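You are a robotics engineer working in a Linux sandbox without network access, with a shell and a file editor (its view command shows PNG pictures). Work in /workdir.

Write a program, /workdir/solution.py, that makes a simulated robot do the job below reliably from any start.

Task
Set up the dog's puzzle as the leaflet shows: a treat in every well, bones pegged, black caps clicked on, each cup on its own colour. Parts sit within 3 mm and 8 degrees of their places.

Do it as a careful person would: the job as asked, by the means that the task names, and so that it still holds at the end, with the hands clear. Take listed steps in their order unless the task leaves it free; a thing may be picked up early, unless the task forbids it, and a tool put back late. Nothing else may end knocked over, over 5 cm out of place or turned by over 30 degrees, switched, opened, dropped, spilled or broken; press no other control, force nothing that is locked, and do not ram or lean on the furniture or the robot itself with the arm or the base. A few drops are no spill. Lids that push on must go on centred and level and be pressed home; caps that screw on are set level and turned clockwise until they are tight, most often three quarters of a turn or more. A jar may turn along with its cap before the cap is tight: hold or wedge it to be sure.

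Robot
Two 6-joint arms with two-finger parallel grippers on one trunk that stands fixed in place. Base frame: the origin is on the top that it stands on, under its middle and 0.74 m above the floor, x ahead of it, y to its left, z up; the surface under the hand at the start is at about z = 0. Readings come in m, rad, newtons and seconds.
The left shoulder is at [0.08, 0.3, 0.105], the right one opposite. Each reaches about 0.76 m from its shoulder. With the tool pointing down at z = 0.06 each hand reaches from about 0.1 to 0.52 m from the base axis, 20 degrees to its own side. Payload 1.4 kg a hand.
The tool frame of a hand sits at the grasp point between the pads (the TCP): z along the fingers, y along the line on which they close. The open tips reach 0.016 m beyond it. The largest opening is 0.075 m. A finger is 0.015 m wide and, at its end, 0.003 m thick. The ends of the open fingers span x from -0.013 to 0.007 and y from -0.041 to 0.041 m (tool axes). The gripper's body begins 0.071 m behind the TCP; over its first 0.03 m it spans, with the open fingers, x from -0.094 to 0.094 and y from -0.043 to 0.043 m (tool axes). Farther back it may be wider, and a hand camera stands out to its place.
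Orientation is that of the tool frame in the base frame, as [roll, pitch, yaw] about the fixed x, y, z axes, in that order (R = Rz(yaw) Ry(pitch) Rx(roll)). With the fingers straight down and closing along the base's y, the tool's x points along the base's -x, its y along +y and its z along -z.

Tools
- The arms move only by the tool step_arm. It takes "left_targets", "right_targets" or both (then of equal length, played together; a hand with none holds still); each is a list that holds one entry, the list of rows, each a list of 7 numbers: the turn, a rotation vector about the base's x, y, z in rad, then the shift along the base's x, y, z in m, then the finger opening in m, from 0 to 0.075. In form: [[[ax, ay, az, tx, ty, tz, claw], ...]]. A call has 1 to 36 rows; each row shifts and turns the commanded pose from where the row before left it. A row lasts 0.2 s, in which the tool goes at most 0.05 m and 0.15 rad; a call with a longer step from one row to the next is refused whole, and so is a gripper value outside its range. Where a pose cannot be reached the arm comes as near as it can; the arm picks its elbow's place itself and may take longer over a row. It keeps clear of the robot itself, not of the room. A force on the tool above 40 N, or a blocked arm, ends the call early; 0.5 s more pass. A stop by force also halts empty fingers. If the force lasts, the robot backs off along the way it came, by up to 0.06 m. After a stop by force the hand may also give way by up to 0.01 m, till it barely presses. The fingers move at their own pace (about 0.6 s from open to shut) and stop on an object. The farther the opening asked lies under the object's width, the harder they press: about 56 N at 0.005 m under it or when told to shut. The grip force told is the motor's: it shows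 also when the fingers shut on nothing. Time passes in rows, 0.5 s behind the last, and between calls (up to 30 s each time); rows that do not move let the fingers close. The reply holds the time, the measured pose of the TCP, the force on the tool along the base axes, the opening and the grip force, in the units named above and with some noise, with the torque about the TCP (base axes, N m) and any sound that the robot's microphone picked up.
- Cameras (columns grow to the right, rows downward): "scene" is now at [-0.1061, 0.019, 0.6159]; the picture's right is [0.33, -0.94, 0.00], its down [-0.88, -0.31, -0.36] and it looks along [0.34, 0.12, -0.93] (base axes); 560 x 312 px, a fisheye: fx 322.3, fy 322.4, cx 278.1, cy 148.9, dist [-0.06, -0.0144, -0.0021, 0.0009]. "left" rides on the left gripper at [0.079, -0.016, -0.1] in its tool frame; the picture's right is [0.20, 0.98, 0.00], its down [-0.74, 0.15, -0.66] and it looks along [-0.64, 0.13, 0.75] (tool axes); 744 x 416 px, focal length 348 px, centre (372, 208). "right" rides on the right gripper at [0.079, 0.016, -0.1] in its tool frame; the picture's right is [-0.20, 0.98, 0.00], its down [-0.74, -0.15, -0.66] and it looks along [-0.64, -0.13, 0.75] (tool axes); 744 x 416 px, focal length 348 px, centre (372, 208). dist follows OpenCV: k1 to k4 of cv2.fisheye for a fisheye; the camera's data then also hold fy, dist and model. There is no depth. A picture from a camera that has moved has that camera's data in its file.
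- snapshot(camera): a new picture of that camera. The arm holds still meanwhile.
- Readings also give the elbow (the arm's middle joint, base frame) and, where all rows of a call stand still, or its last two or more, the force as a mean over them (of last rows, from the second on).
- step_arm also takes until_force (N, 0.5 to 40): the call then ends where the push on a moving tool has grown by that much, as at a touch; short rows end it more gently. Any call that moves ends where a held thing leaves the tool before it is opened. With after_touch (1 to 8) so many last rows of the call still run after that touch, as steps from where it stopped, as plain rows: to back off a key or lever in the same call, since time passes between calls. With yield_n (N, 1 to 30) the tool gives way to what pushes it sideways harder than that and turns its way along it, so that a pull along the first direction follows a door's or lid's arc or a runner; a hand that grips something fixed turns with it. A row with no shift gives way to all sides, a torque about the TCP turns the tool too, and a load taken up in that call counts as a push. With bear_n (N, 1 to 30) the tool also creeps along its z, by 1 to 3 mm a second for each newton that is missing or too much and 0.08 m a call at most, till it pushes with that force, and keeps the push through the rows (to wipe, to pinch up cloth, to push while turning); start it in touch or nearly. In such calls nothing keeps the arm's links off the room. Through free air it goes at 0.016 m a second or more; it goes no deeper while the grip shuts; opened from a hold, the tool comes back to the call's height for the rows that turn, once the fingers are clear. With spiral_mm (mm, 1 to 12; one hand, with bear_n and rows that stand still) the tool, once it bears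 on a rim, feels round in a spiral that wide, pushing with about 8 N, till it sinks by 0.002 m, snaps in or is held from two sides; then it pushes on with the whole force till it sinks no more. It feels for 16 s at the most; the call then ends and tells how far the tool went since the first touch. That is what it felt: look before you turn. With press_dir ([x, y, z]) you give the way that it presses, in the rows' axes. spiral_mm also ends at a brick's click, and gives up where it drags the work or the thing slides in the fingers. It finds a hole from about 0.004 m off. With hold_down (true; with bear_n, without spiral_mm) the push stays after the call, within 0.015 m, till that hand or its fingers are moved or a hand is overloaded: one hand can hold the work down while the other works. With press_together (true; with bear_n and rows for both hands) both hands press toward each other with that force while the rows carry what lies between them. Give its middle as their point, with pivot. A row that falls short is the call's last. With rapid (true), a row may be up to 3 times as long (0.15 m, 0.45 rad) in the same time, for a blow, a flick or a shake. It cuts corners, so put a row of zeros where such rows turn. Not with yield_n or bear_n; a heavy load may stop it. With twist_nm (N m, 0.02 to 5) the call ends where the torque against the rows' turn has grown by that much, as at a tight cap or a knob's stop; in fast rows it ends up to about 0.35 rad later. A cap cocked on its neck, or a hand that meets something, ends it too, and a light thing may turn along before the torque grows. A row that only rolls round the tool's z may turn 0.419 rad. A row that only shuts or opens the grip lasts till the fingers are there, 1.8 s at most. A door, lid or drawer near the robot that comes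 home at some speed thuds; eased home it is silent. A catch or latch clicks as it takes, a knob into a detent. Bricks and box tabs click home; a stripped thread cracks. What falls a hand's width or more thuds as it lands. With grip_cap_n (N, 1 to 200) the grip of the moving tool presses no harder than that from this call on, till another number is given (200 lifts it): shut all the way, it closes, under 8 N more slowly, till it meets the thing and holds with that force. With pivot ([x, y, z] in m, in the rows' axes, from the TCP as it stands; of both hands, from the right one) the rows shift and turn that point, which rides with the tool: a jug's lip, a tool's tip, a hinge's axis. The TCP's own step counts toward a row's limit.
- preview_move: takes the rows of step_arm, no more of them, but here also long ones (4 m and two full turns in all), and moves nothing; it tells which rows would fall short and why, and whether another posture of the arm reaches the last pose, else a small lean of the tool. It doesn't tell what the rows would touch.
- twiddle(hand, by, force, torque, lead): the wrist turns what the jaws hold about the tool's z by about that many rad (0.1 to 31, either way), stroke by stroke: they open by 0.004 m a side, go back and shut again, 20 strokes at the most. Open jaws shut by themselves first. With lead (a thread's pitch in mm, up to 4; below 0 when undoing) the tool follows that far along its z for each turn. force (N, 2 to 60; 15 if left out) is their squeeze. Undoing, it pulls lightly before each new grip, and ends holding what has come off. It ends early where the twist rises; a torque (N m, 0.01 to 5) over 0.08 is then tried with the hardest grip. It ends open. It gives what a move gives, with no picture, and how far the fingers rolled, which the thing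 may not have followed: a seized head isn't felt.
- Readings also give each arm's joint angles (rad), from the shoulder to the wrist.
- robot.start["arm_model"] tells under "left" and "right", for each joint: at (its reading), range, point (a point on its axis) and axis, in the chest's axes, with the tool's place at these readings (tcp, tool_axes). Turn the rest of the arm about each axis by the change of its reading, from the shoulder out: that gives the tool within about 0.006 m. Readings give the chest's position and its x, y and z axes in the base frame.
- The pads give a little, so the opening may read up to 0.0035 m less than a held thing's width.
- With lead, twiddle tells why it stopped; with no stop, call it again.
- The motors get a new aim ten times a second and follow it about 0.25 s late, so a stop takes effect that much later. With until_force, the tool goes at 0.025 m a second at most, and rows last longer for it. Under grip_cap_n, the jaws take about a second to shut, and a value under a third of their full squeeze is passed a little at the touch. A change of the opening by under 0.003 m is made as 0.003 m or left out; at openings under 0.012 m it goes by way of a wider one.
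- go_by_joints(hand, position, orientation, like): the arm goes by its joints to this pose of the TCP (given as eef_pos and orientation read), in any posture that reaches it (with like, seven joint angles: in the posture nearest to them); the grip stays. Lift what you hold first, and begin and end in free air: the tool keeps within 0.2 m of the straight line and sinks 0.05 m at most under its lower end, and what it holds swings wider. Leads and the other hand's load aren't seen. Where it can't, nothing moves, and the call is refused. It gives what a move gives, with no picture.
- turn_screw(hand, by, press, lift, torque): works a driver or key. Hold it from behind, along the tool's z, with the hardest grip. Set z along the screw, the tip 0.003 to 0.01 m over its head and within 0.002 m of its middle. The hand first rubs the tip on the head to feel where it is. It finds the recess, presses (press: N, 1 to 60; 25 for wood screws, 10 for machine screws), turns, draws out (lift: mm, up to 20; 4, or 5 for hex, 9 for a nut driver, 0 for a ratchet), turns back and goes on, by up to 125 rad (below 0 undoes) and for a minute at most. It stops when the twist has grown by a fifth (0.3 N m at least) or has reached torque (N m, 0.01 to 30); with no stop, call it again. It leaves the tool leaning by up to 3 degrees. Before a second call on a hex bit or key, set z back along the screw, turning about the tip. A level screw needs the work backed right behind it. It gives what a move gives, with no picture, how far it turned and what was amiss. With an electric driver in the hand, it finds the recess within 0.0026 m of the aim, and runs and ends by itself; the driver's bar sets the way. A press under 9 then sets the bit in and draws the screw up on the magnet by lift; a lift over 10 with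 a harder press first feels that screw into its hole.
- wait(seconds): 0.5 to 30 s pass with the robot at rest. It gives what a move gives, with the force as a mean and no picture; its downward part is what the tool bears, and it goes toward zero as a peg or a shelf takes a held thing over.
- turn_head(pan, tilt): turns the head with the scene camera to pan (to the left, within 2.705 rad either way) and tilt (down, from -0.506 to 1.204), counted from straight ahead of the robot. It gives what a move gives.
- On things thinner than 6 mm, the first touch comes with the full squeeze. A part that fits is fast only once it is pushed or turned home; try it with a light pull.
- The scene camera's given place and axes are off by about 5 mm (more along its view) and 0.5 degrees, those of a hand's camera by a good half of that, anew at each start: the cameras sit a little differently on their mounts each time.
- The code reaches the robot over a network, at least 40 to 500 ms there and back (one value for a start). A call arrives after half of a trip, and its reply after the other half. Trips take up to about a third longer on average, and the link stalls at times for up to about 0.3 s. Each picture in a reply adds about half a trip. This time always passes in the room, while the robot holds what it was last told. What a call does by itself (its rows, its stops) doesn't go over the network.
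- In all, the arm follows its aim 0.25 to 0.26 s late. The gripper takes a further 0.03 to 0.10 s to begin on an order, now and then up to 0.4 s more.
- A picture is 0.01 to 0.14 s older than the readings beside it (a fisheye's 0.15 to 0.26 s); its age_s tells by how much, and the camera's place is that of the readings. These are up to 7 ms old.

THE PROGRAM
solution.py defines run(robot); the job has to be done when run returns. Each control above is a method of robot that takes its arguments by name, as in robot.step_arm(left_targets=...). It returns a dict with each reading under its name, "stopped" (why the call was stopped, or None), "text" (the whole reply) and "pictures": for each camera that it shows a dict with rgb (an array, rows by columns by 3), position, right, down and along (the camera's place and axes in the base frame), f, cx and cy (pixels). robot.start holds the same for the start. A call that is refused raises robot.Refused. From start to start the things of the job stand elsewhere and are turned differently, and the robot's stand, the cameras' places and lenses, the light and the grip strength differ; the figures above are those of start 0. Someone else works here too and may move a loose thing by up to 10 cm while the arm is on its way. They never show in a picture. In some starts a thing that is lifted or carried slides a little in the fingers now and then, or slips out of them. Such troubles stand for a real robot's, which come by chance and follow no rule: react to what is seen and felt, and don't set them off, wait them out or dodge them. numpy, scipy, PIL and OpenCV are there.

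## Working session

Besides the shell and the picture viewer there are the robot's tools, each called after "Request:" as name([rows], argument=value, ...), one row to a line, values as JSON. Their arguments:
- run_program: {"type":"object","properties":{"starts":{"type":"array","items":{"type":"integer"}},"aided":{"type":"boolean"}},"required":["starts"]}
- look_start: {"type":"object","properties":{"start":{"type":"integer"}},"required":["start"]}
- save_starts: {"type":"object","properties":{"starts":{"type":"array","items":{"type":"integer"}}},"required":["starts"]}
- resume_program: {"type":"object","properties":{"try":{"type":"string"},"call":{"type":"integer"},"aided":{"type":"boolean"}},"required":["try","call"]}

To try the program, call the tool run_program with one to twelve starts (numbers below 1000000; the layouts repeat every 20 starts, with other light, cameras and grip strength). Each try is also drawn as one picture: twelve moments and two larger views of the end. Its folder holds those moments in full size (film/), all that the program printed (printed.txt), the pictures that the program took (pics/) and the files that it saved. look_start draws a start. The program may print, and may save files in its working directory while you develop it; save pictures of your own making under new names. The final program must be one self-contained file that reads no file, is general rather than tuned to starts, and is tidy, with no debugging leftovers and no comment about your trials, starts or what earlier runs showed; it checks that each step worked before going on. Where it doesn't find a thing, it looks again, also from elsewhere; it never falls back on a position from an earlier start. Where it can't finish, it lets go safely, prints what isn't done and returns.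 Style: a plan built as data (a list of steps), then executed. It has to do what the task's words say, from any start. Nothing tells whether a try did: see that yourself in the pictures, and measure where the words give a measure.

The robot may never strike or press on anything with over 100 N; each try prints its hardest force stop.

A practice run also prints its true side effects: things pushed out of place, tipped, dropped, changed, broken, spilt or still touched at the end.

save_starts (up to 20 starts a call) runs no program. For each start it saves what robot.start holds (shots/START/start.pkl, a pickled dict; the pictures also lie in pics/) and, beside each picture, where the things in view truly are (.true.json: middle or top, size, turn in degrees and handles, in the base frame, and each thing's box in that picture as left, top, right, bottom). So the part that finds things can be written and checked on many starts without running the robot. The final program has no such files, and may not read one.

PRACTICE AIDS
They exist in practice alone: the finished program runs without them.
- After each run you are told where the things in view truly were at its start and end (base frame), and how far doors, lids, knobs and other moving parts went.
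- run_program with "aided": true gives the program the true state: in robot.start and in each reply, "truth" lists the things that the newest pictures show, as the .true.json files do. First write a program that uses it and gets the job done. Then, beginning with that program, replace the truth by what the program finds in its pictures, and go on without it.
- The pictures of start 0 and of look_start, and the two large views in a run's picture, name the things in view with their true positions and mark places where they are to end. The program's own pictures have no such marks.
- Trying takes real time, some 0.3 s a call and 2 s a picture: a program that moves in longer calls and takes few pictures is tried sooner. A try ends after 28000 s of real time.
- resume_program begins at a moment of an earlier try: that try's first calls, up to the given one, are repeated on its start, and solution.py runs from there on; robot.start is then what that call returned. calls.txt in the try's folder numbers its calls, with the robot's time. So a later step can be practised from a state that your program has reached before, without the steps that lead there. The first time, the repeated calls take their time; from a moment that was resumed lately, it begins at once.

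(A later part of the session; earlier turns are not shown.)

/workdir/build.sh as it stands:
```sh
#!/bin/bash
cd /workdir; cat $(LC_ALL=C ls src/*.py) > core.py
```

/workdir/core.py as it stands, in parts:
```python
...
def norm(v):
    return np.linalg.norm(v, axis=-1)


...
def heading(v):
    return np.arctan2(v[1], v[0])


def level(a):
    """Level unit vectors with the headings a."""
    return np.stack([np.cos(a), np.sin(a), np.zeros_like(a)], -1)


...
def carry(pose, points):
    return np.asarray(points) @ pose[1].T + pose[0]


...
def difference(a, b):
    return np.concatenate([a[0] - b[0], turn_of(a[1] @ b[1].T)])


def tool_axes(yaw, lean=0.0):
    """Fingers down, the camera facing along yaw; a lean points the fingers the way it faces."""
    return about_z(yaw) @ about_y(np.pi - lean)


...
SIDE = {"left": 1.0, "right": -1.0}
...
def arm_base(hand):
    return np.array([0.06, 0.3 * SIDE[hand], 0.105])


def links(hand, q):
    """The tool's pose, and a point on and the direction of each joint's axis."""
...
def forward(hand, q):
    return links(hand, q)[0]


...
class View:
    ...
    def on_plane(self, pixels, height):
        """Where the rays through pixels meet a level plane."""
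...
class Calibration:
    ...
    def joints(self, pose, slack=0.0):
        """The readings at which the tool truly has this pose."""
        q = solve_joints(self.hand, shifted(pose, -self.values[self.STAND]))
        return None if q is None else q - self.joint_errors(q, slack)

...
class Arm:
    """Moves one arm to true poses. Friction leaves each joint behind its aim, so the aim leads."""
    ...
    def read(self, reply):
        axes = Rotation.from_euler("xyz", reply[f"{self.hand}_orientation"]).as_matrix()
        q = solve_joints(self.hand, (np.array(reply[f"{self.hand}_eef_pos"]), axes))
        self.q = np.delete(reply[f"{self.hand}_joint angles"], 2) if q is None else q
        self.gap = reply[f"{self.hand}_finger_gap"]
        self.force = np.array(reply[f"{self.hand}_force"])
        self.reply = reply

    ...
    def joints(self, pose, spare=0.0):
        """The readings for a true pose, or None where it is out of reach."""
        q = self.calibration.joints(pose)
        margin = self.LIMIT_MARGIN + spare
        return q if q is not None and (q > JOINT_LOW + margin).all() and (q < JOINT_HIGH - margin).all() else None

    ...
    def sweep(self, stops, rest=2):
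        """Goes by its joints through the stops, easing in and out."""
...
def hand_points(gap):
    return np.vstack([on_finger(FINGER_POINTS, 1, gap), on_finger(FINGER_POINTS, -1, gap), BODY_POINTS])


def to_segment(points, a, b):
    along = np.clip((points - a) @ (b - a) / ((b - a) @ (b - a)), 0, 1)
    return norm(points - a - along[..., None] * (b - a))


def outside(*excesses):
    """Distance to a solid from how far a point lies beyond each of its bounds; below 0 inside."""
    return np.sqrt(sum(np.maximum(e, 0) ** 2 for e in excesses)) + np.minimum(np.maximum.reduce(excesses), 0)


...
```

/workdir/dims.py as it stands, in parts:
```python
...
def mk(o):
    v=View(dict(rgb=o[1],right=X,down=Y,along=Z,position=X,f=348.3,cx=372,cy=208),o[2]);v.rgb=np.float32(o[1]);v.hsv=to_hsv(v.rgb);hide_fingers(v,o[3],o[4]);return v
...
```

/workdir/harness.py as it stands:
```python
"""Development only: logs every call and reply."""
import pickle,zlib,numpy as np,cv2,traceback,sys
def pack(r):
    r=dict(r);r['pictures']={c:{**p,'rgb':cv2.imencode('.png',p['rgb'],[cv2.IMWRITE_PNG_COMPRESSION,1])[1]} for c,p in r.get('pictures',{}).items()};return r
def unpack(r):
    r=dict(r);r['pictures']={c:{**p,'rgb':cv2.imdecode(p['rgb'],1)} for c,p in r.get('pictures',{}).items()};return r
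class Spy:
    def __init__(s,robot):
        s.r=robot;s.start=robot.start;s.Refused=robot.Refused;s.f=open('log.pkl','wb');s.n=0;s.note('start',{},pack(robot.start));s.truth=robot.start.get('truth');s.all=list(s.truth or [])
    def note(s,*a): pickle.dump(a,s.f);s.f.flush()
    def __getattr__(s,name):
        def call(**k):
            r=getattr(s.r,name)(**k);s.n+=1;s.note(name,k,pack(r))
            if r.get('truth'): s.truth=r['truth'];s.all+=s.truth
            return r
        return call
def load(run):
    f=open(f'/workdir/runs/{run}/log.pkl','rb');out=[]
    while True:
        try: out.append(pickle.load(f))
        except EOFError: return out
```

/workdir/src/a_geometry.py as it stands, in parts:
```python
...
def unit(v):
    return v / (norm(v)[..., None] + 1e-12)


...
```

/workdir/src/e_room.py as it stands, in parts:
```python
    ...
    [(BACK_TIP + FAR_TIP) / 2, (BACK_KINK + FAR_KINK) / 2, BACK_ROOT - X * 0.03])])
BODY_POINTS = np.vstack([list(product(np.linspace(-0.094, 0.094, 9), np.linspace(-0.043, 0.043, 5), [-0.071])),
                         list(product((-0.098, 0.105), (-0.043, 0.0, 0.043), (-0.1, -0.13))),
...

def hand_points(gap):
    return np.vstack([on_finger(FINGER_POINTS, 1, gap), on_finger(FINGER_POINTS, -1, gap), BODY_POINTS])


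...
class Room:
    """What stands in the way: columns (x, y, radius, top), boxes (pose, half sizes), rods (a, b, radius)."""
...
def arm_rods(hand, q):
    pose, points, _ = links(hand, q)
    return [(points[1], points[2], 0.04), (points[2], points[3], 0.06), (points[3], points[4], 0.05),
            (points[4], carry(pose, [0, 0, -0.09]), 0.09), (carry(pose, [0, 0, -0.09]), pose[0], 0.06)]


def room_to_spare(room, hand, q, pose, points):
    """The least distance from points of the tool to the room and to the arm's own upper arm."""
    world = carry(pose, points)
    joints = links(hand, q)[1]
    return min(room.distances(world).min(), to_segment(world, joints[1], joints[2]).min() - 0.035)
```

Request:
run_program(starts=[1,5], aided=true)

```text
start 1: the program crashed; ended at 98 s after 33 calls; force stops 0; side effects: none; picture: runs/008_start1/film.png
truly, at the start (base frame, m): marrow treat middle [0.272, 0.202, 0.018], turned 80.0 degrees; marrow treat middle [0.246, 0.373, 0.012], turned -16.0 degrees; marrow treat middle [0.125, 0.119, 0.009], turned 20.0 degrees; marrow treat middle [0.246, 0.25, 0.018], turned 0.0 degrees; marrow treat middle [0.52, 0.268, 0.011], turned -90.0 degrees; marrow treat middle [0.427, 0.313, 0.018], turned -116.0 degrees; marrow treat middle [0.354, 0.351, 0.018], turned 59.0 degrees; marrow treat middle [0.293, 0.144, 0.018], turned -90.0 degrees; green puzzle cup middle [0.46, 0.075, 0.03], turned -13.0 degrees; red puzzle cup middle [0.49, 0.198, 0.03], turned 5.0 degrees; yellow puzzle cup middle [0.425, 0.162, 0.03], turned 13.0 degrees; purple puzzle cup middle [0.368, 0.276, 0.03], turned 162.0 degrees; bone paddle middle [0.497, -0.361, 0.021], turned -170.0 degrees; lock peg middle [0.448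, -0.151, 0.028], turned -158.0 degrees; bone paddle middle [0.37, -0.28, 0.021], turned -90.0 degrees; lock peg middle [0.44, -0.253, 0.028], turned -167.0 degrees
truly, at the end (base frame, m): marrow treat middle [0.272, 0.202, 0.018], turned 80.0 degrees; marrow treat middle [0.246, 0.373, 0.012], turned -16.0 degrees; marrow treat middle [0.125, 0.119, 0.009], turned 20.0 degrees; marrow treat middle [0.246, 0.25, 0.018], turned 0.0 degrees; marrow treat middle [0.52, 0.268, 0.011], turned -90.0 degrees; marrow treat middle [0.427, 0.313, 0.018], turned -116.0 degrees; marrow treat middle [0.354, 0.351, 0.018], turned 59.0 degrees; marrow treat middle [0.293, 0.144, 0.018], turned -90.0 degrees; green puzzle cup middle [0.46, 0.075, 0.03], turned -13.0 degrees; red puzzle cup middle [0.49, 0.198, 0.03], turned 5.0 degrees; yellow puzzle cup middle [0.425, 0.162, 0.03], turned 13.0 degrees; purple puzzle cup middle [0.368, 0.276, 0.03], turned 162.0 degrees; bone paddle middle [0.497, -0.361, 0.021], turned -170.0 degrees; lock peg middle [0.448, -0.151, 0.028], turned -158.0 degrees; bone paddle middle [0.37, -0.28, 0.021], turned -90.0 degrees; lock peg middle [0.44, -0.253, 0.028], turned -167.0 degrees
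board [308.36 -26.91  39.  ] 0.8648097204985292
left 17
[-11.28  -2.75 -28.54 -26.37 -22.36 -35.81   0.     1.01   5.68  10.07 -20.85   0.     2.86   1.04   2.02   0.53   2.16   1.18  -3.1   -1.68   1.35   3.85
   1.45   1.64  -5.75   2.3   -0.36]
Traceback (most recent call last):
  File "solution.py", line 61, in run
    a.sweep([tuck(a,-a.q[0],.28,.17,.3) if norm(p[0]-a.pose[0])>.12 else a.q,tuck(a,-q[0],.28,.17,.3) if norm(p[0]-a.pose[0])>.12 else q,q],rest=3)
    ~~~~~~~^^^^^^^^^^^^^^^^^^^^^^^^^^^^^^^^^^^^^^^^^^^^^^^^^^^^^^^^^^^^^^^^^^^^^^^^^^^^^^^^^^^^^^^^^^^^^^^^^^^^^^^^^^^^^^^^^^^^^^^^^^^^^^^^^^^^^^^^
  File "/workdir/core.py", line 698, in sweep
    self.follow(np.stack([np.interp(at, marks, stops[:, j]) for j in range(6)], 1), rest)
    ~~~~~~~~~~~^^^^^^^^^^^^^^^^^^^^^^^^^^^^^^^^^^^^^^^^^^^^^^^^^^^^^^^^^^^^^^^^^^^^^^^^^^
  File "/workdir/core.py", line 682, in follow
    self.send(aims, rest)
    ~~~~~~~~~^^^^^^^^^^^^
  File "/workdir/core.py", line 663, in send
    raise Trouble(f"the {self.hand} arm stopped: {self.reply['stopped'] or 'out of reach'}")
core.Trouble: the left arm stopped: out of reach

start 5: the program crashed; ended at 91 s after 33 calls; force stops 0; side effects: none; picture: runs/008_start5/film.png
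truly, at the start (base frame, m): marrow treat middle [0.273, 0.221, 0.018], turned -72.0 degrees; marrow treat middle [0.231, 0.372, 0.013], turned -10.0 degrees; marrow treat middle [0.124, 0.15, 0.009], turned -71.0 degrees; marrow treat middle [0.275, 0.275, 0.018], turned 162.0 degrees; marrow treat middle [0.412, 0.289, 0.018], turned -46.0 degrees; marrow treat middle [0.402, 0.372, 0.013], turned -74.0 degrees; marrow treat middle [0.521, 0.211, 0.011], turned -88.0 degrees; marrow treat middle [0.445, 0.354, 0.018], turned 103.0 degrees; green puzzle cup middle [0.376, 0.189, 0.03], turned 157.0 degrees; red puzzle cup middle [0.35, 0.28, 0.03], turned 102.0 degrees; yellow puzzle cup middle [0.456, 0.105, 0.03], turned 147.0 degrees; purple puzzle cup middle [0.512, 0.273, 0.027], turned -85.0 degrees; bone paddle middle [0.483, -0.348, 0.021], turned 72.0 degrees; lock peg middle [0.455, 0.01, 0.028], turned -150.0 degrees; bone paddle middle [0.37, -0.28, 0.021], turned -90.0 degrees; lock peg middle [0.388, -0.365, 0.028], turned -79.0 degrees
truly, at the end (base frame, m): marrow treat middle [0.273, 0.221, 0.018], turned -72.0 degrees; marrow treat middle [0.231, 0.372, 0.013], turned -10.0 degrees; marrow treat middle [0.124, 0.15, 0.009], turned -71.0 degrees; marrow treat middle [0.275, 0.275, 0.018], turned 162.0 degrees; marrow treat middle [0.412, 0.289, 0.018], turned -46.0 degrees; marrow treat middle [0.402, 0.372, 0.013], turned -74.0 degrees; marrow treat middle [0.521, 0.211, 0.011], turned -88.0 degrees; marrow treat middle [0.445, 0.354, 0.018], turned 103.0 degrees; green puzzle cup middle [0.376, 0.189, 0.03], turned 157.0 degrees; red puzzle cup middle [0.35, 0.28, 0.03], turned 102.0 degrees; yellow puzzle cup middle [0.456, 0.105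, 0.03], turned 147.0 degrees; purple puzzle cup middle [0.512, 0.273, 0.027], turned -85.0 degrees; bone paddle middle [0.483, -0.348, 0.021], turned 72.0 degrees; lock peg middle [0.455, 0.01, 0.028], turned -150.0 degrees; bone paddle middle [0.37, -0.28, 0.021], turned -90.0 degrees; lock peg middle [0.388, -0.365, 0.028], turned -79.0 degrees
board [303.84 -26.16  39.  ] 0.8335475396754493
left 16
[  9.48  -2.2  -20.96 -45.7   17.92 -30.24   0.     0.63   3.84   4.94 -22.88  -0.03   2.29   0.94   1.58   0.43   2.13   1.33   1.2    0.21  -0.76   3.58
   1.61   0.03 -13.45   3.62   0.  ]
Traceback (most recent call last):
  File "solution.py", line 61, in run
    a.sweep([tuck(a,-a.q[0],.28,.17,.3) if norm(p[0]-a.pose[0])>.12 else a.q,tuck(a,-q[0],.28,.17,.3) if norm(p[0]-a.pose[0])>.12 else q,q],rest=3)
    ~~~~~~~^^^^^^^^^^^^^^^^^^^^^^^^^^^^^^^^^^^^^^^^^^^^^^^^^^^^^^^^^^^^^^^^^^^^^^^^^^^^^^^^^^^^^^^^^^^^^^^^^^^^^^^^^^^^^^^^^^^^^^^^^^^^^^^^^^^^^^^^
  File "/workdir/core.py", line 698, in sweep
    self.follow(np.stack([np.interp(at, marks, stops[:, j]) for j in range(6)], 1), rest)
    ~~~~~~~~~~~^^^^^^^^^^^^^^^^^^^^^^^^^^^^^^^^^^^^^^^^^^^^^^^^^^^^^^^^^^^^^^^^^^^^^^^^^^
  File "/workdir/core.py", line 682, in follow
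    self.send(aims, rest)
    ~~~~~~~~~^^^^^^^^^^^^
  File "/workdir/core.py", line 663, in send
    raise Trouble(f"the {self.hand} arm stopped: {self.reply['stopped'] or 'out of reach'}")
core.Trouble: the left arm stopped: out of reach
```

```bash
cd /workdir && cat > t.py <<'E'
from harness import *
from core import *
np.set_printoptions(precision=3,suppress=True,linewidth=160)
for r in ('008_start1','008_start5'):
    L=load(r);n,k,x=L[-1];print(x['text'][:700]);print(len(k['left_targets'][0]))
    print(np.array(L[-3][2].get('left_joint angles',0)),np.array(L[-2][2].get('left_joint angles',0)))
E
python3 t.py
```

```text
time: 97.4
left_eef_pos: [0.1852, 0.3435, 0.0833]
left_orientation: [3.129, 0.092, -2.723]
left_force: [0.4, -0.6, 1.6]
left_torque: [0.01, 0.02, 0.03]
left_finger_gap: 0.0748
left_finger_force: 0.1
left_joint angles: [-0.337, -0.461, 0.0, 2.33, 1.18, 1.59, 0.082]
left_elbow: [-0.0322, 0.268, 0.342]
left hand out of reach, approached as far as the arm can: row 15 (row 15: the arm would meet the robot's body; short by 0.003 m and 0.087 rad)
right_eef_pos: [-0.1594, -0.5158, 0.2176]
right_orientation: [-3.135, 0.382, 0.77]
right_force: [0.9, 0.8, 0.2]
right_torque: [0.04, -0.02, -0.03]
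right_finger_gap: 0.0751
right_finger_force: 0.1
right_joint angles: [-2.36, 0.009, 0.0, 1.447, 1.304, 1.581,
30
[ 0.082 -0.442  0.     2.318  1.183  2.018  1.356] 0
time: 91.1
left_eef_pos: [0.1781, 0.3363, 0.0858]
left_orientation: [-3.117, 0.07, -2.7]
left_force: [4.2, 0.1, 3.5]
left_torque: [-0.17, 0.41, 0.09]
left_finger_gap: 0.0749
left_finger_force: 0.1
left_joint angles: [-0.354, -0.482, 0.0, 2.334, 1.216, 1.553, 0.087]
left_elbow: [-0.0361, 0.265, 0.3391]
left hand out of reach, approached as far as the arm can: row 15 (row 15: the arm would meet the robot's body; short by 0.003 m and 0.087 rad)
right_eef_pos: [-0.1555, -0.5141, 0.2169]
right_orientation: [-3.136, 0.386, 0.764]
right_force: [1.3, 0.9, -0.2]
right_torque: [0.03, -0.01, -0.04]
right_finger_gap: 0.0749
right_finger_force: 0.1
right_joint angles: [-2.354, -0.01, 0.0, 1.468, 1.297, 1
30
[ 0.061 -0.44   0.     2.318  1.216  1.986  1.372] 0
```

```bash
cd /workdir && cp solution.py x_close.py && cat > solution.py <<'E'
import sys;sys.path.insert(0,'/workdir')
from core import *
import pickle,re
def tuck(a,bearing,r=0.25,z=0.21,lean=0.35):
    b=bearing*SIDE[a.hand];return a.joints((arm_base(a.hand)*[1,1,0]+level(b)*r+Z*z,tool_axes(b,lean)))
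def run(robot):
    arms={h:Arm(robot,h) for h in SIDE};rng=np.random.default_rng(0);out=[]
    for h,a in arms.items(): a.sweep([tuck(a,0),tuck(a,2.0 if h=='right' else -0.5)])
    a=arms['left'];n=0
    while n<400:
        if n%4: b=rng.uniform(-1.7,1.3);p=arm_base('left')*[1,1,0]+level(b)*rng.uniform(.06,.17)
        else: p=level(rng.uniform(0,1.6))*rng.uniform(.06,.15);b=heading(p-arm_base('left'))
        p=p+Z*rng.uniform(.012,.1);q=a.joints((p,tool_axes(b+rng.uniform(-2,2),rng.uniform(-.6,.6))))
        if q is None: continue
        t=1-(1-np.linspace(0,1,37))**1.6;Q=a.aim+t[:,None]*(q-a.aim);P=[forward('left',x) for x in Q]
        rows=[[*map(float,np.roll(difference(y,x),3)),.075] for x,y in zip(P,P[1:])]
        r=robot.preview_move(left_targets=[rows]);out.append((Q,r['text']));n+=1
        if n<4: print(r['text'][:400])
    pickle.dump(out,open('prev.pkl','wb'))
E
```

```text
(no output)
```

Request:
run_program(starts=[0], aided=true)

```text
start 0: the program ran to its end; ended at 141 s after 402 calls; force stops 0; side effects: none; picture: runs/009_start0/film.png
truly, at the start (base frame, m): marrow treat middle [0.111, 0.127, 0.009], turned 135.0 degrees; marrow treat middle [0.168, 0.105, 0.013], turned -76.0 degrees; marrow treat middle [0.228, 0.188, 0.018], turned -128.0 degrees; marrow treat middle [0.28, 0.215, 0.018], turned 166.0 degrees; marrow treat middle [0.515, 0.297, 0.011], turned 96.0 degrees; marrow treat middle [0.289, 0.358, 0.018], turned -173.0 degrees; marrow treat middle [0.422, 0.375, 0.011], turned 178.0 degrees; marrow treat middle [0.29, 0.266, 0.018], turned -47.0 degrees; green puzzle cup middle [0.45, 0.17, 0.03], turned -90.0 degrees; red puzzle cup middle [0.381, 0.22, 0.03], turned 21.0 degrees;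 yellow puzzle cup middle [0.488, 0.018, 0.03], turned 1.0 degrees; purple puzzle cup middle [0.365, 0.371, 0.027], turned 114.0 degrees; bone paddle middle [0.455, -0.28, 0.021], turned -90.0 degrees; lock peg middle [0.426, -0.021, 0.028], turned 149.0 degrees; bone paddle middle [0.37, -0.28, 0.021], turned -90.0 degrees; lock peg middle [0.286, -0.375, 0.028], turned -60.0 degrees
truly, at the end (base frame, m): marrow treat middle [0.111, 0.127, 0.009], turned 135.0 degrees; marrow treat middle [0.168, 0.105, 0.013], turned -76.0 degrees; marrow treat middle [0.228, 0.188, 0.018], turned -128.0 degrees; marrow treat middle [0.28, 0.215, 0.018], turned 166.0 degrees; marrow treat middle [0.515, 0.297, 0.011], turned 96.0 degrees; marrow treat middle [0.289, 0.358, 0.018], turned -173.0 degrees; marrow treat middle [0.422, 0.375, 0.011], turned 178.0 degrees; marrow treat middle [0.29, 0.266, 0.018], turned -47.0 degrees; green puzzle cup middle [0.45, 0.17, 0.03], turned -90.0 degrees; red puzzle cup middle [0.381, 0.22, 0.03], turned 21.0 degrees; yellow puzzle cup middle [0.488, 0.018, 0.03], turned 1.0 degrees; purple puzzle cup middle [0.365, 0.371, 0.027], turned 114.0 degrees; bone paddle middle [0.455, -0.28, 0.021], turned -90.0 degrees; lock peg middle [0.426, -0.021, 0.028], turned 149.0 degrees; bone paddle middle [0.37, -0.28, 0.021], turned -90.0 degrees; lock peg middle [0.286, -0.375, 0.028], turned -60.0 degrees
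every row is in reach
every row is in reach
left hand would fall short: row 30, 31, 32, 33 (row 30: the arm would meet the robot's body; short by 0.004 m and 0.017 rad; no clear posture reaches the last pose from here)
```

```bash
cd /workdir && cat > t.py <<'E'
from core import *
import pickle,re,collections
np.set_printoptions(precision=3,suppress=True,linewidth=160)
D=pickle.load(open('runs/009_start0/prev.pkl','rb'))
print(collections.Counter(re.sub(r'[\d.]+(, \d+)*','#',t)[:110] for _,t in D).most_common(6))
pts=hand_points(.075)
def feats(q):
    pose,J,_=links('left',q);w=carry(pose,pts)
    base=outside(norm(w[:,:2]-[.06,.3])-.04,w[:,2]-.14)
    up=to_segment(w,J[1],J[2])-.035
    pole=outside(norm(w[:,:2])-.055,w[:,2]-.12)
    plate=outside(np.abs(w[:,0]-.06)-.04,np.abs(w[:,1]-.3)-.1,w[:,2]-.01)
    fore=to_segment(w[-100:],J[2],J[3])-.03
    return [base.min(),up.min(),pole.min(),plate.min(),w[:,2].min(),fore.min()],pose
ok=[];bad=[]
for Q,t in D:
    m=re.search(r'\(row (\d+): the arm would meet',t)
    if m: k=int(m[1]);bad.append((Q[k],Q[k-1]));ok+=[Q[k-1]]
    elif 'every' in t: ok.append(Q[-1])
F=np.array([feats(q)[0] for q in ok]);print(len(ok),len(bad));print('ok min',F.min(0),np.percentile(F,5,0))
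B=sorted([(min(feats(q)[0][:4]),q) for q,_ in bad],key=lambda x:-x[0])
for m,q in B[:32]:
    f,p=feats(q);print(np.array(f),p[0],q)
E
python3 t.py
```

```text
[("left hand would fall short: row # (row #: the arm would meet the robot's body; short by # m and # rad; no clea", 200), ('every row is in reach', 196), ("left hand would fall short: row # (row #: the arm would meet the robot's body; short by # m and # rad; another", 4)]
400 204
ok min [-0.03  -0.034 -0.047 -0.    -0.004 -0.011] [-0.012 -0.023 -0.015  0.024  0.007 -0.001]
[0.044 0.035 0.039 0.037 0.046 0.018] [0.087 0.152 0.064] [ 1.694 -0.474  2.429  1.155  1.589 -1.261]
[0.059 0.047 0.04  0.024 0.012 0.018] [0.14  0.148 0.031] [ 1.544 -0.378  2.559  0.949  1.776 -1.419]
[0.038 0.024 0.076 0.026 0.036 0.014] [0.114 0.165 0.053] [ 1.126 -0.519  2.47   1.123  1.264 -1.343]
[0.039 0.024 0.08  0.026 0.033 0.007] [0.108 0.158 0.05 ] [ 1.068 -0.531  2.497  1.09   1.162 -1.361]
[0.039 0.028 0.327 0.023 0.03  0.011] [0.134 0.424 0.049] [-1.539 -0.404  2.499  1.104  1.381  1.13 ]
[0.043 0.03  0.083 0.023 0.033 0.015] [0.101 0.16  0.056] [ 0.702 -0.285  2.443  1.115  1.255  0.763]
[0.05  0.035 0.03  0.021 0.025 0.022] [0.1   0.15  0.043] [ 1.479 -0.416  2.467  1.024  1.498 -1.069]
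[0.044 0.029 0.021 0.026 0.036 0.008] [0.113 0.166 0.054] [ 1.23  -0.494  2.454  1.194  1.858  1.648]
[0.136 0.108 0.018 0.141 0.1   0.003] [0.07  0.056 0.121] [ 1.755 -0.016  1.88   1.275  1.709 -0.809]
[0.027 0.017 0.297 0.034 0.025 0.01 ] [0.164 0.386 0.045] [-1.269 -0.473  2.557  1.101  1.358  1.107]
[0.028 0.016 0.065 0.043 0.053 0.02 ] [0.093 0.172 0.072] [ 1.634 -0.623  2.458  1.238  1.556 -1.369]
[0.16  0.132 0.015 0.149 0.092 0.004] [0.109 0.04  0.117] [ 1.793  0.072  1.925  1.238  2.017 -0.975]
[ 0.028  0.014  0.218  0.049  0.041 -0.002] [0.176 0.35  0.059] [-0.212 -0.538  2.464  1.289  1.972  1.722]
[0.025 0.014 0.072 0.043 0.053 0.009] [0.082 0.177 0.07 ] [ 1.363 -0.583  2.43   1.298  1.291 -1.554]
[0.016 0.014 0.274 0.073 0.083 0.001] [0.127 0.395 0.104] [-0.124 -0.382  2.369  1.431  1.931 -0.735]
[0.027 0.013 0.093 0.034 0.04  0.025] [0.149 0.204 0.059] [ 0.553 -0.62   2.505  1.191  1.622  1.397]
[0.022 0.013 0.205 0.059 0.042 0.017] [0.189 0.325 0.062] [-0.475 -0.603  2.489  1.167  1.594  1.17 ]
[0.026 0.012 0.248 0.019 0.029 0.019] [0.135 0.411 0.047] [-0.909 -0.64   2.552  1.054  1.849  1.025]
[0.078 0.058 0.012 0.11  0.093 0.008] [0.038 0.096 0.111] [ 1.824 -0.13   2.004  1.254  1.616 -0.539]
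[0.021 0.012 0.244 0.045 0.048 0.015] [0.161 0.38  0.068] [-0.869 -0.607  2.459  1.177  1.643  1.035]
[0.119 0.099 0.012 0.135 0.085 0.01 ] [0.076 0.055 0.105] [ 1.673 -0.049  1.954  1.169  1.635 -0.744]
[0.026 0.012 0.151 0.033 0.027 0.012] [0.169 0.222 0.044] [ 0.531 -0.564  2.529  1.124  1.243 -1.392]
[0.017 0.011 0.297 0.069 0.074 0.004] [0.151 0.385 0.093] [-1.339 -0.623  2.418  1.357  1.402  1.284]
[0.012 0.011 0.261 0.094 0.099 0.009] [0.153 0.342 0.116] [-0.434 -0.736  2.303  1.42   1.344 -1.017]
[ 0.013  0.011  0.127  0.083  0.091 -0.001] [0.144 0.231 0.11 ] [ 0.366 -0.64   2.313  1.402  1.582  0.954]
[0.019 0.011 0.275 0.065 0.049 0.019] [0.175 0.356 0.067] [-0.501 -0.655  2.476  1.17   1.303 -1.093]
[0.018 0.011 0.198 0.065 0.064 0.013] [0.177 0.281 0.082] [ 0.193 -0.63   2.404  1.346  1.337 -1.481]
[ 0.017  0.011  0.145  0.084  0.09  -0.004] [0.15  0.248 0.107] [ 0.218 -0.576  2.302  1.399  1.559  0.742]
[0.012 0.01  0.218 0.077 0.085 0.003] [0.156 0.355 0.105] [-0.748 -0.7    2.345  1.352  1.634  0.946]
[0.013 0.01  0.119 0.054 0.06  0.005] [0.134 0.218 0.078] [ 0.509 -0.53   2.405  1.267  1.527  0.69 ]
[ 0.014  0.01   0.207  0.081  0.084 -0.001] [0.165 0.286 0.105] [-0.413 -0.504  2.322  1.407  1.401  0.668]
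[0.014 0.01  0.125 0.052 0.062 0.016] [0.127 0.196 0.08 ] [ 0.93  -0.665  2.426  1.255  1.28  -1.186]
```

```bash
cd /workdir && cat >> t.py <<'E'
from scipy.optimize import minimize
def prep(q):
    pose,J,_=links('left',q);return carry(pose,pts),J,pose
OK=[prep(q) for q in ok];BAD=[prep(q) for q,_ in bad]
nf=2*len(FINGER_POINTS)
def clr(c,p):
    w,J,pose=c
    cam=carry(pose,[p[9],-.016,p[10]])[None]
    def d(w):
        return np.array([outside(norm(w[:,:2]-[.06,.3])-p[0],w[:,2]-p[1]).min(),to_segment(w,J[1],J[2]).min()-p[2],outside(norm(w[:,:2])-p[3],w[:,2]-p[4]).min(),
        outside(np.abs(w[:,0]-.06)-p[5],np.abs(w[:,1]-.3)-p[6],w[:,2]-p[7]).min(),to_segment(w,np.array([0,0,.05]),np.array([p[11],0,.5])).min()-p[12]])
    body=np.vstack([w[:nf],carry(pose,list(product((-.094,-.044,.01),(-p[13],0,p[13]),(-.071,-.1))))])
    return np.minimum(d(body),d(cam)-p[8])
def cost(p):
    a=np.array([clr(c,p).min() for c in OK]);b=np.array([clr(c,p).min() for c in BAD])
    return (np.maximum(-a,0)**2).sum()*1e4+3*(np.maximum(b,0)**2).sum()*1e4
p=np.array([.045,.14,.04,.06,.06,.05,.12,.03,.03,.079,-.1,-.1,.04,.05]);c0=cost(p)
for step in (.01,.01,.005,.005,.0025):
    for i in range(len(p)):
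        for s in (1,-1):
            q=p.copy();q[i]+=s*step;c=cost(q)
            if c<c0: p,c0=q,c;break
    print(c0,p)
a=np.array([clr(c,p) for c in OK]);b=np.array([clr(c,p) for c in BAD]);print(np.percentile(a.min(1),[0,5,20]),np.percentile(b.min(1),[50,80,95,100]),np.bincount(b.argmin(1)))
E
sed -i 's/^for m,q in B\[:32\]/for m,q in B[:0]/' t.py; time python3 t.py
```

```text
[("left hand would fall short: row # (row #: the arm would meet the robot's body; short by # m and # rad; no clea", 200), ('every row is in reach', 196), ("left hand would fall short: row # (row #: the arm would meet the robot's body; short by # m and # rad; another", 4)]
400 204
ok min [-0.03  -0.034 -0.047 -0.    -0.004 -0.011] [-0.012 -0.023 -0.015  0.024  0.007 -0.001]
127.56385500771356 [ 0.035  0.13   0.04   0.05   0.05   0.04   0.11   0.04   0.02   0.079 -0.1   -0.11   0.04   0.05 ]
100.66543711939889 [ 0.035  0.13   0.04   0.05   0.05   0.04   0.11   0.05   0.02   0.079 -0.11  -0.12   0.04   0.05 ]
47.27511165828964 [ 0.035  0.13   0.045  0.05   0.05   0.035  0.11   0.055  0.015  0.079 -0.105 -0.125  0.035  0.055]
45.873371462531 [ 0.035  0.13   0.045  0.05   0.055  0.035  0.11   0.055  0.015  0.079 -0.105 -0.125  0.035  0.06 ]
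44.59261591780579 [ 0.035  0.13   0.045  0.05   0.057  0.035  0.107  0.055  0.015  0.079 -0.107 -0.128  0.035  0.06 ]
[-0.015 -0.005 -0.   ] [-0.002  0.002  0.004  0.013] [  0 127   8  27  42]
real	0m17.329s
user	0m17.151s
sys	0m0.081s
```

```bash
cd /workdir && python3 - <<'E'
s=open('src/e_room.py').read()
a=s.index("BODY_POINTS =");b=s.index("def hand_points")
s=s[:a]+'''BODY_POINTS = np.array([*product(np.linspace(-0.094, 0.01, 6), np.linspace(-0.06, 0.06, 6), [-0.071]),
                        *product((-0.096, -0.044, 0.012), (-0.06, 0.0, 0.06), [-0.1]),
                        *product((0.062, 0.096), (-0.032, 0.0, 0.032), (-0.087, -0.122)),
                        *product((-0.09, 0.03), (-0.04, 0.04), (-0.16, -0.2))])
TRUNK_BOXES = [((arm_base(hand) * [1, 1, 0], np.eye(3)), np.array([0.033, 0.105, 0.053])) for hand in SIDE]
TRUNK_RODS = [(np.zeros(3), Z * 0.01, 0.055), (Z * 0.05, np.array([-0.128, 0.0, 0.5]), 0.035)]


'''+s[b:]
s=s.replace("joints[2]).min() - 0.035","joints[2]).min() - 0.047").replace("(points[1], points[2], 0.04)","(points[0] * [1, 1, 0], points[1], 0.045), (points[1], points[2], 0.045)")
open('src/e_room.py','w').write(s)
s=open('x_close.py').read()
s=s.replace("if q is not None and p[0][2]>0.082 and","if q is not None and p[0][2]>0.082 and room_to_spare(Room(np.zeros((0,4)),TRUNK_BOXES,TRUNK_RODS),h,q,p,pts)>.012 and")
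open('solution.py','w').write(s)
E
./build.sh
```

```text
(no output)
```

Request:
run_program(starts=[1,7], aided=true)

```text
start 1: the program crashed; ended at 100 s after 33 calls; force stops 0; side effects: none; picture: runs/010_start1/film.png
truly, at the start (base frame, m): marrow treat middle [0.272, 0.202, 0.018], turned 80.0 degrees; marrow treat middle [0.246, 0.373, 0.012], turned -16.0 degrees; marrow treat middle [0.125, 0.119, 0.009], turned 20.0 degrees; marrow treat middle [0.246, 0.25, 0.018], turned 0.0 degrees; marrow treat middle [0.52, 0.268, 0.011], turned -90.0 degrees; marrow treat middle [0.427, 0.313, 0.018], turned -116.0 degrees; marrow treat middle [0.354, 0.351, 0.018], turned 59.0 degrees; marrow treat middle [0.293, 0.144, 0.018], turned -90.0 degrees; green puzzle cup middle [0.46, 0.075, 0.03], turned -13.0 degrees; red puzzle cup middle [0.49, 0.198, 0.03], turned 5.0 degrees; yellow puzzle cup middle [0.425, 0.162, 0.03], turned 13.0 degrees; purple puzzle cup middle [0.368, 0.276, 0.03], turned 162.0 degrees; bone paddle middle [0.497, -0.361, 0.021], turned -170.0 degrees; lock peg middle [0.448, -0.151, 0.028], turned -158.0 degrees; bone paddle middle [0.37, -0.28, 0.021], turned -90.0 degrees; lock peg middle [0.44, -0.253, 0.028], turned -167.0 degrees
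truly, at the end (base frame, m): marrow treat middle [0.272, 0.202, 0.018], turned 80.0 degrees; marrow treat middle [0.246, 0.373, 0.012], turned -16.0 degrees; marrow treat middle [0.125, 0.119, 0.009], turned 20.0 degrees; marrow treat middle [0.246, 0.25, 0.018], turned 0.0 degrees; marrow treat middle [0.52, 0.268, 0.011], turned -90.0 degrees; marrow treat middle [0.427, 0.313, 0.018], turned -116.0 degrees; marrow treat middle [0.354, 0.351, 0.018], turned 59.0 degrees; marrow treat middle [0.293, 0.144, 0.018], turned -90.0 degrees; green puzzle cup middle [0.46, 0.075, 0.03], turned -13.0 degrees; red puzzle cup middle [0.49, 0.198, 0.03], turned 5.0 degrees; yellow puzzle cup middle [0.425, 0.162, 0.03], turned 13.0 degrees; purple puzzle cup middle [0.368, 0.276, 0.03], turned 162.0 degrees; bone paddle middle [0.497, -0.361, 0.021], turned -170.0 degrees; lock peg middle [0.448, -0.151, 0.028], turned -158.0 degrees; bone paddle middle [0.37, -0.28, 0.021], turned -90.0 degrees; lock peg middle [0.44, -0.253, 0.028], turned -167.0 degrees
board [308.37 -26.91  39.  ] 0.864885547604061
left 17
[-13.65  -1.9  -26.5  -27.61 -23.68 -36.9    0.     0.71   5.8   11.13  -8.8    0.01   2.8    0.43   2.66  -0.03   2.37   1.06  -2.95  -1.62   1.17   4.02
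   0.97   2.37  -5.96   1.61  -0.23]
Traceback (most recent call last):
  File "solution.py", line 61, in run
    a.sweep([tuck(a,-a.q[0],.28,.17,.3) if norm(p[0]-a.pose[0])>.12 else a.q,tuck(a,-q[0],.28,.17,.3) if norm(p[0]-a.pose[0])>.12 else q,q],rest=3)
    ~~~~~~~^^^^^^^^^^^^^^^^^^^^^^^^^^^^^^^^^^^^^^^^^^^^^^^^^^^^^^^^^^^^^^^^^^^^^^^^^^^^^^^^^^^^^^^^^^^^^^^^^^^^^^^^^^^^^^^^^^^^^^^^^^^^^^^^^^^^^^^^
  File "/workdir/core.py", line 698, in sweep
    self.follow(np.stack([np.interp(at, marks, stops[:, j]) for j in range(6)], 1), rest)
    ~~~~~~~~~~~^^^^^^^^^^^^^^^^^^^^^^^^^^^^^^^^^^^^^^^^^^^^^^^^^^^^^^^^^^^^^^^^^^^^^^^^^^
  File "/workdir/core.py", line 682, in follow
    self.send(aims, rest)
    ~~~~~~~~~^^^^^^^^^^^^
  File "/workdir/core.py", line 663, in send
    raise Trouble(f"the {self.hand} arm stopped: {self.reply['stopped'] or 'out of reach'}")
core.Trouble: the left arm stopped: out of reach

start 7: the program crashed; ended at 99 s after 34 calls; force stops 0; side effects: none; picture: runs/010_start7/film.png
truly, at the start (base frame, m): marrow treat middle [0.262, 0.371, 0.013], turned 46.0 degrees; marrow treat middle [0.115, 0.108, 0.009], turned 61.0 degrees; marrow treat middle [0.236, 0.236, 0.018], turned 31.0 degrees; marrow treat middle [0.199, 0.142, 0.018], turned -15.0 degrees; marrow treat middle [0.331, 0.357, 0.018], turned -64.0 degrees; marrow treat middle [0.39, 0.318, 0.018], turned -64.0 degrees; marrow treat middle [0.364, 0.252, 0.018], turned -55.0 degrees; marrow treat middle [0.499, 0.253, 0.018], turned -175.0 degrees; green puzzle cup middle [0.492, 0.134, 0.03], turned 2.0 degrees; red puzzle cup middle [0.478, 0.338, 0.03], turned -99.0 degrees; yellow puzzle cup middle [0.408, 0.188, 0.03], turned 75.0 degrees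; purple puzzle cup middle [0.388, 0.383, 0.025], turned -95.0 degrees; bone paddle middle [0.481, -0.333, 0.021], turned -144.0 degrees; lock peg middle [0.452, 0.029, 0.028], turned -161.0 degrees; bone paddle middle [0.307, -0.37, 0.021], turned -1.0 degrees; lock peg middle [0.319, -0.277, 0.028], turned -41.0 degrees
truly, at the end (base frame, m): marrow treat middle [0.262, 0.371, 0.013], turned 46.0 degrees; marrow treat middle [0.11, 0.169, 0.009], turned 63.0 degrees; marrow treat middle [0.236, 0.236, 0.018], turned 31.0 degrees; marrow treat middle [0.199, 0.142, 0.018], turned -15.0 degrees; marrow treat middle [0.331, 0.357, 0.018], turned -64.0 degrees; marrow treat middle [0.39, 0.318, 0.018], turned -64.0 degrees; marrow treat middle [0.364, 0.252, 0.018], turned -55.0 degrees; marrow treat middle [0.499, 0.253, 0.018], turned -175.0 degrees; green puzzle cup middle [0.492, 0.134, 0.03], turned 2.0 degrees; red puzzle cup middle [0.478, 0.338, 0.03], turned -99.0 degrees; yellow puzzle cup middle [0.408, 0.188, 0.03], turned 75.0 degrees; purple puzzle cup middle [0.388, 0.383, 0.025], turned -95.0 degrees; bone paddle middle [0.481, -0.333, 0.021], turned -144.0 degrees; lock peg middle [0.452, 0.029, 0.028], turned -161.0 degrees; bone paddle middle [0.307, -0.37, 0.021], turned -1.0 degrees; lock peg middle [0.319, -0.277, 0.028], turned -41.0 degrees
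board [309.48 -28.23  39.  ] 0.8442484166896669
left 17
[-10.14  -3.84 -19.53 -24.36 -15.77 -52.62   0.     0.7    4.74   8.62  -7.57   0.     2.4    0.44   2.46   0.87   2.67   1.35  -1.34   1.97   2.48   1.51
   4.43  -6.85  -4.    -0.82  -0.2 ]
Traceback (most recent call last):
  File "solution.py", line 61, in run
    a.sweep([tuck(a,-a.q[0],.28,.17,.3) if norm(p[0]-a.pose[0])>.12 else a.q,tuck(a,-q[0],.28,.17,.3) if norm(p[0]-a.pose[0])>.12 else q,q],rest=3)
    ~~~~~~~^^^^^^^^^^^^^^^^^^^^^^^^^^^^^^^^^^^^^^^^^^^^^^^^^^^^^^^^^^^^^^^^^^^^^^^^^^^^^^^^^^^^^^^^^^^^^^^^^^^^^^^^^^^^^^^^^^^^^^^^^^^^^^^^^^^^^^^^
  File "/workdir/core.py", line 698, in sweep
    self.follow(np.stack([np.interp(at, marks, stops[:, j]) for j in range(6)], 1), rest)
    ~~~~~~~~~~~^^^^^^^^^^^^^^^^^^^^^^^^^^^^^^^^^^^^^^^^^^^^^^^^^^^^^^^^^^^^^^^^^^^^^^^^^^
  File "/workdir/core.py", line 682, in follow
    self.send(aims, rest)
    ~~~~~~~~~^^^^^^^^^^^^
  File "/workdir/core.py", line 663, in send
    raise Trouble(f"the {self.hand} arm stopped: {self.reply['stopped'] or 'out of reach'}")
core.Trouble: the left arm stopped: out of reach
```

```bash
cd /workdir && cat > t.py <<'E'
from harness import *
from core import *
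np.set_printoptions(precision=3,suppress=True,linewidth=160)
for r in ('010_start1','010_start7'):
    L=load(r);n,k,x=L[-1];print(x['text'][:480]);print(len(k['left_targets'][0]))
    q=np.delete(x['left_joint angles'],2);print(room_to_spare(Room(np.zeros((0,4)),TRUNK_BOXES,TRUNK_RODS),'left',q,forward('left',q),hand_points(.075)))
    print(np.array(k['left_targets'][0])[10:,:6])
E
python3 t.py
```

```text
time: 100.0
left_eef_pos: [0.1876, 0.3454, 0.0836]
left_orientation: [3.122, 0.101, -2.728]
left_force: [2.2, -0.6, 2.1]
left_torque: [-0.03, 0.03, 0.08]
left_finger_gap: 0.0748
left_finger_force: 0.1
left_joint angles: [-0.335, -0.457, 0.0, 2.327, 1.173, 1.599, 0.079]
left_elbow: [-0.0309, 0.2681, 0.3419]
left hand out of reach, approached as far as the arm can: row 15 (row 15: the arm would meet the robot's body; short by 0.004 m and 0.087 rad)
right_eef_pos: [-0.1585, -0.5
30
-0.01107760470926445
[[-0.026  0.004 -0.075 -0.002  0.003  0.   ]
 [-0.026  0.003 -0.075 -0.003  0.003  0.   ]
 [-0.025 -0.002 -0.076 -0.002  0.003  0.   ]
 [-0.023 -0.006 -0.076 -0.002  0.003 -0.   ]
 [-0.022 -0.011 -0.076 -0.001  0.003 -0.   ]
 [-0.02  -0.015 -0.076 -0.001  0.003 -0.   ]
 [-0.018 -0.019 -0.075 -0.     0.004 -0.   ]
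 [-0.015 -0.023 -0.075 -0.     0.004 -0.   ]
 [-0.013 -0.027 -0.074  0.001  0.004 -0.   ]
 [-0.01  -0.031 -0.074  0.001  0.004 -0.   ]
 [-0.007 -0.034 -0.073  0.001  0.004 -0.   ]
 [-0.004 -0.037 -0.072  0.002  0.004 -0.   ]
 [-0.    -0.04  -0.071  0.002  0.004  0.   ]
 [ 0.003 -0.043 -0.07   0.002  0.004  0.   ]
 [ 0.007 -0.046 -0.068  0.003  0.004  0.001]
 [ 0.007 -0.034 -0.047  0.002  0.003  0.   ]
 [ 0.002 -0.01  -0.013  0.001  0.001  0.   ]
 [ 0.     0.     0.     0.     0.     0.   ]
 [ 0.     0.     0.     0.     0.     0.   ]
 [ 0.     0.     0.     0.     0.     0.   ]]
time: 98.8
left_eef_pos: [0.0947, 0.1711, 0.0841]
left_orientation: [3.126, 0.098, 1.925]
left_force: [-1.0, -2.1, 1.7]
left_torque: [0.0, -0.04, 0.04]
left_finger_gap: 0.075
left_finger_force: 0.0
left_joint angles: [1.307, -0.461, 0.0, 2.328, 1.18, 1.595, 0.091]
left_elbow: [0.0351, 0.3941, 0.3409]
left hand out of reach, approached as far as the arm can: row 15 (row 15: the arm would meet the robot's body; short by 0.003 m and 0.087 rad)
right_eef_pos: [-0.1586, -0.5147, 0
30
-0.011250019374714398
[[ 0.008  0.029 -0.075  0.003  0.003  0.   ]
 [ 0.004  0.028 -0.075  0.003  0.002  0.   ]
 [-0.001  0.027 -0.075  0.003  0.002  0.   ]
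 [-0.006  0.026 -0.075  0.003  0.002  0.   ]
 [-0.011  0.025 -0.075  0.003  0.001 -0.   ]
 [-0.015  0.023 -0.075  0.003  0.001 -0.   ]
 [-0.02   0.021 -0.075  0.003  0.    -0.   ]
 [-0.024  0.019 -0.074  0.003 -0.    -0.   ]
 [-0.028  0.017 -0.074  0.003 -0.001 -0.   ]
 [-0.032  0.014 -0.073  0.003 -0.001 -0.   ]
 [-0.036  0.011 -0.072  0.004 -0.002 -0.   ]
 [-0.04   0.008 -0.071  0.004 -0.002 -0.   ]
 [-0.043  0.005 -0.07   0.004 -0.002  0.   ]
 [-0.046  0.001 -0.068  0.004 -0.003  0.   ]
 [-0.049 -0.002 -0.067  0.004 -0.003  0.   ]
 [-0.037 -0.005 -0.046  0.003 -0.003  0.001]
 [-0.01  -0.001 -0.013  0.001 -0.001  0.   ]
 [ 0.     0.     0.     0.     0.     0.   ]
 [ 0.     0.     0.     0.     0.     0.   ]
 [ 0.     0.     0.     0.     0.     0.   ]]
```

```bash
cd /workdir && cat > t.py <<'E'
from dims import *
b,out=pickle.load(open('runs/007_start14/close.pkl','rb'));O={o[5]:mk(o) for o in out}
def px(n,x,y,ox,oy): return np.array([743-(x-ox)/.75,415-(y-oy)/.75])
v=O[37];c=v.on_plane(px(37,137,893,0,624),0.002);print('corner',c,'rel board',c-b[0]);print('far corner',v.on_plane(px(37,327,748,0,624),0.002)-b[0])
print('back',v.on_plane(px(37,5,810,0,624),0.002)-b[0])
p=px(37,0,668,0,624)
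for z in np.arange(.04,.12,.01): print(z,v.on_plane(p,z)-c)
print('cloth top');
def ray(n,p): v=O[n];d=v.pose[1]@np.append((p-v.centre)/v.focal,1);return v.pose[0],unit(d)
R=[ray(34,px(34,1235,382,1116,312)),ray(26,px(26,780,65,558,0)),ray(32,px(32,1020,425,558,312))]
A=sum(np.eye(3)-np.outer(d,d) for o,d in R);print(np.linalg.solve(A,sum((np.eye(3)-np.outer(d,d))@o for o,d in R)),[o for o,d in R],[d for o,d in R])
E
python3 t.py
```

```text
corner [0.48 0.23 0.  ] rel board [ 0.22  0.21 -0.04]
far corner [ 0.23 -0.21 -0.04]
back [ 0.4   0.21 -0.04]
0.04 [ 1.28 -0.38  0.04]
0.05 [ 1.15 -0.34  0.05]
0.060000000000000005 [ 1.02 -0.29  0.06]
0.07 [ 0.89 -0.25  0.07]
0.08000000000000002 [ 0.76 -0.21  0.08]
0.09000000000000001 [ 0.63 -0.17  0.09]
0.1 [ 0.5  -0.13  0.1 ]
0.11000000000000001 [ 0.37 -0.09  0.11]
cloth top
[0.41 0.6  0.09] [array([0.07, 0.46, 0.14]), array([0.39, 0.26, 0.13]), array([0.25, 0.26, 0.14])] [array([ 0.9 ,  0.42, -0.14]), array([ 0.03,  0.99, -0.11]), array([ 0.46,  0.87, -0.15])]
```

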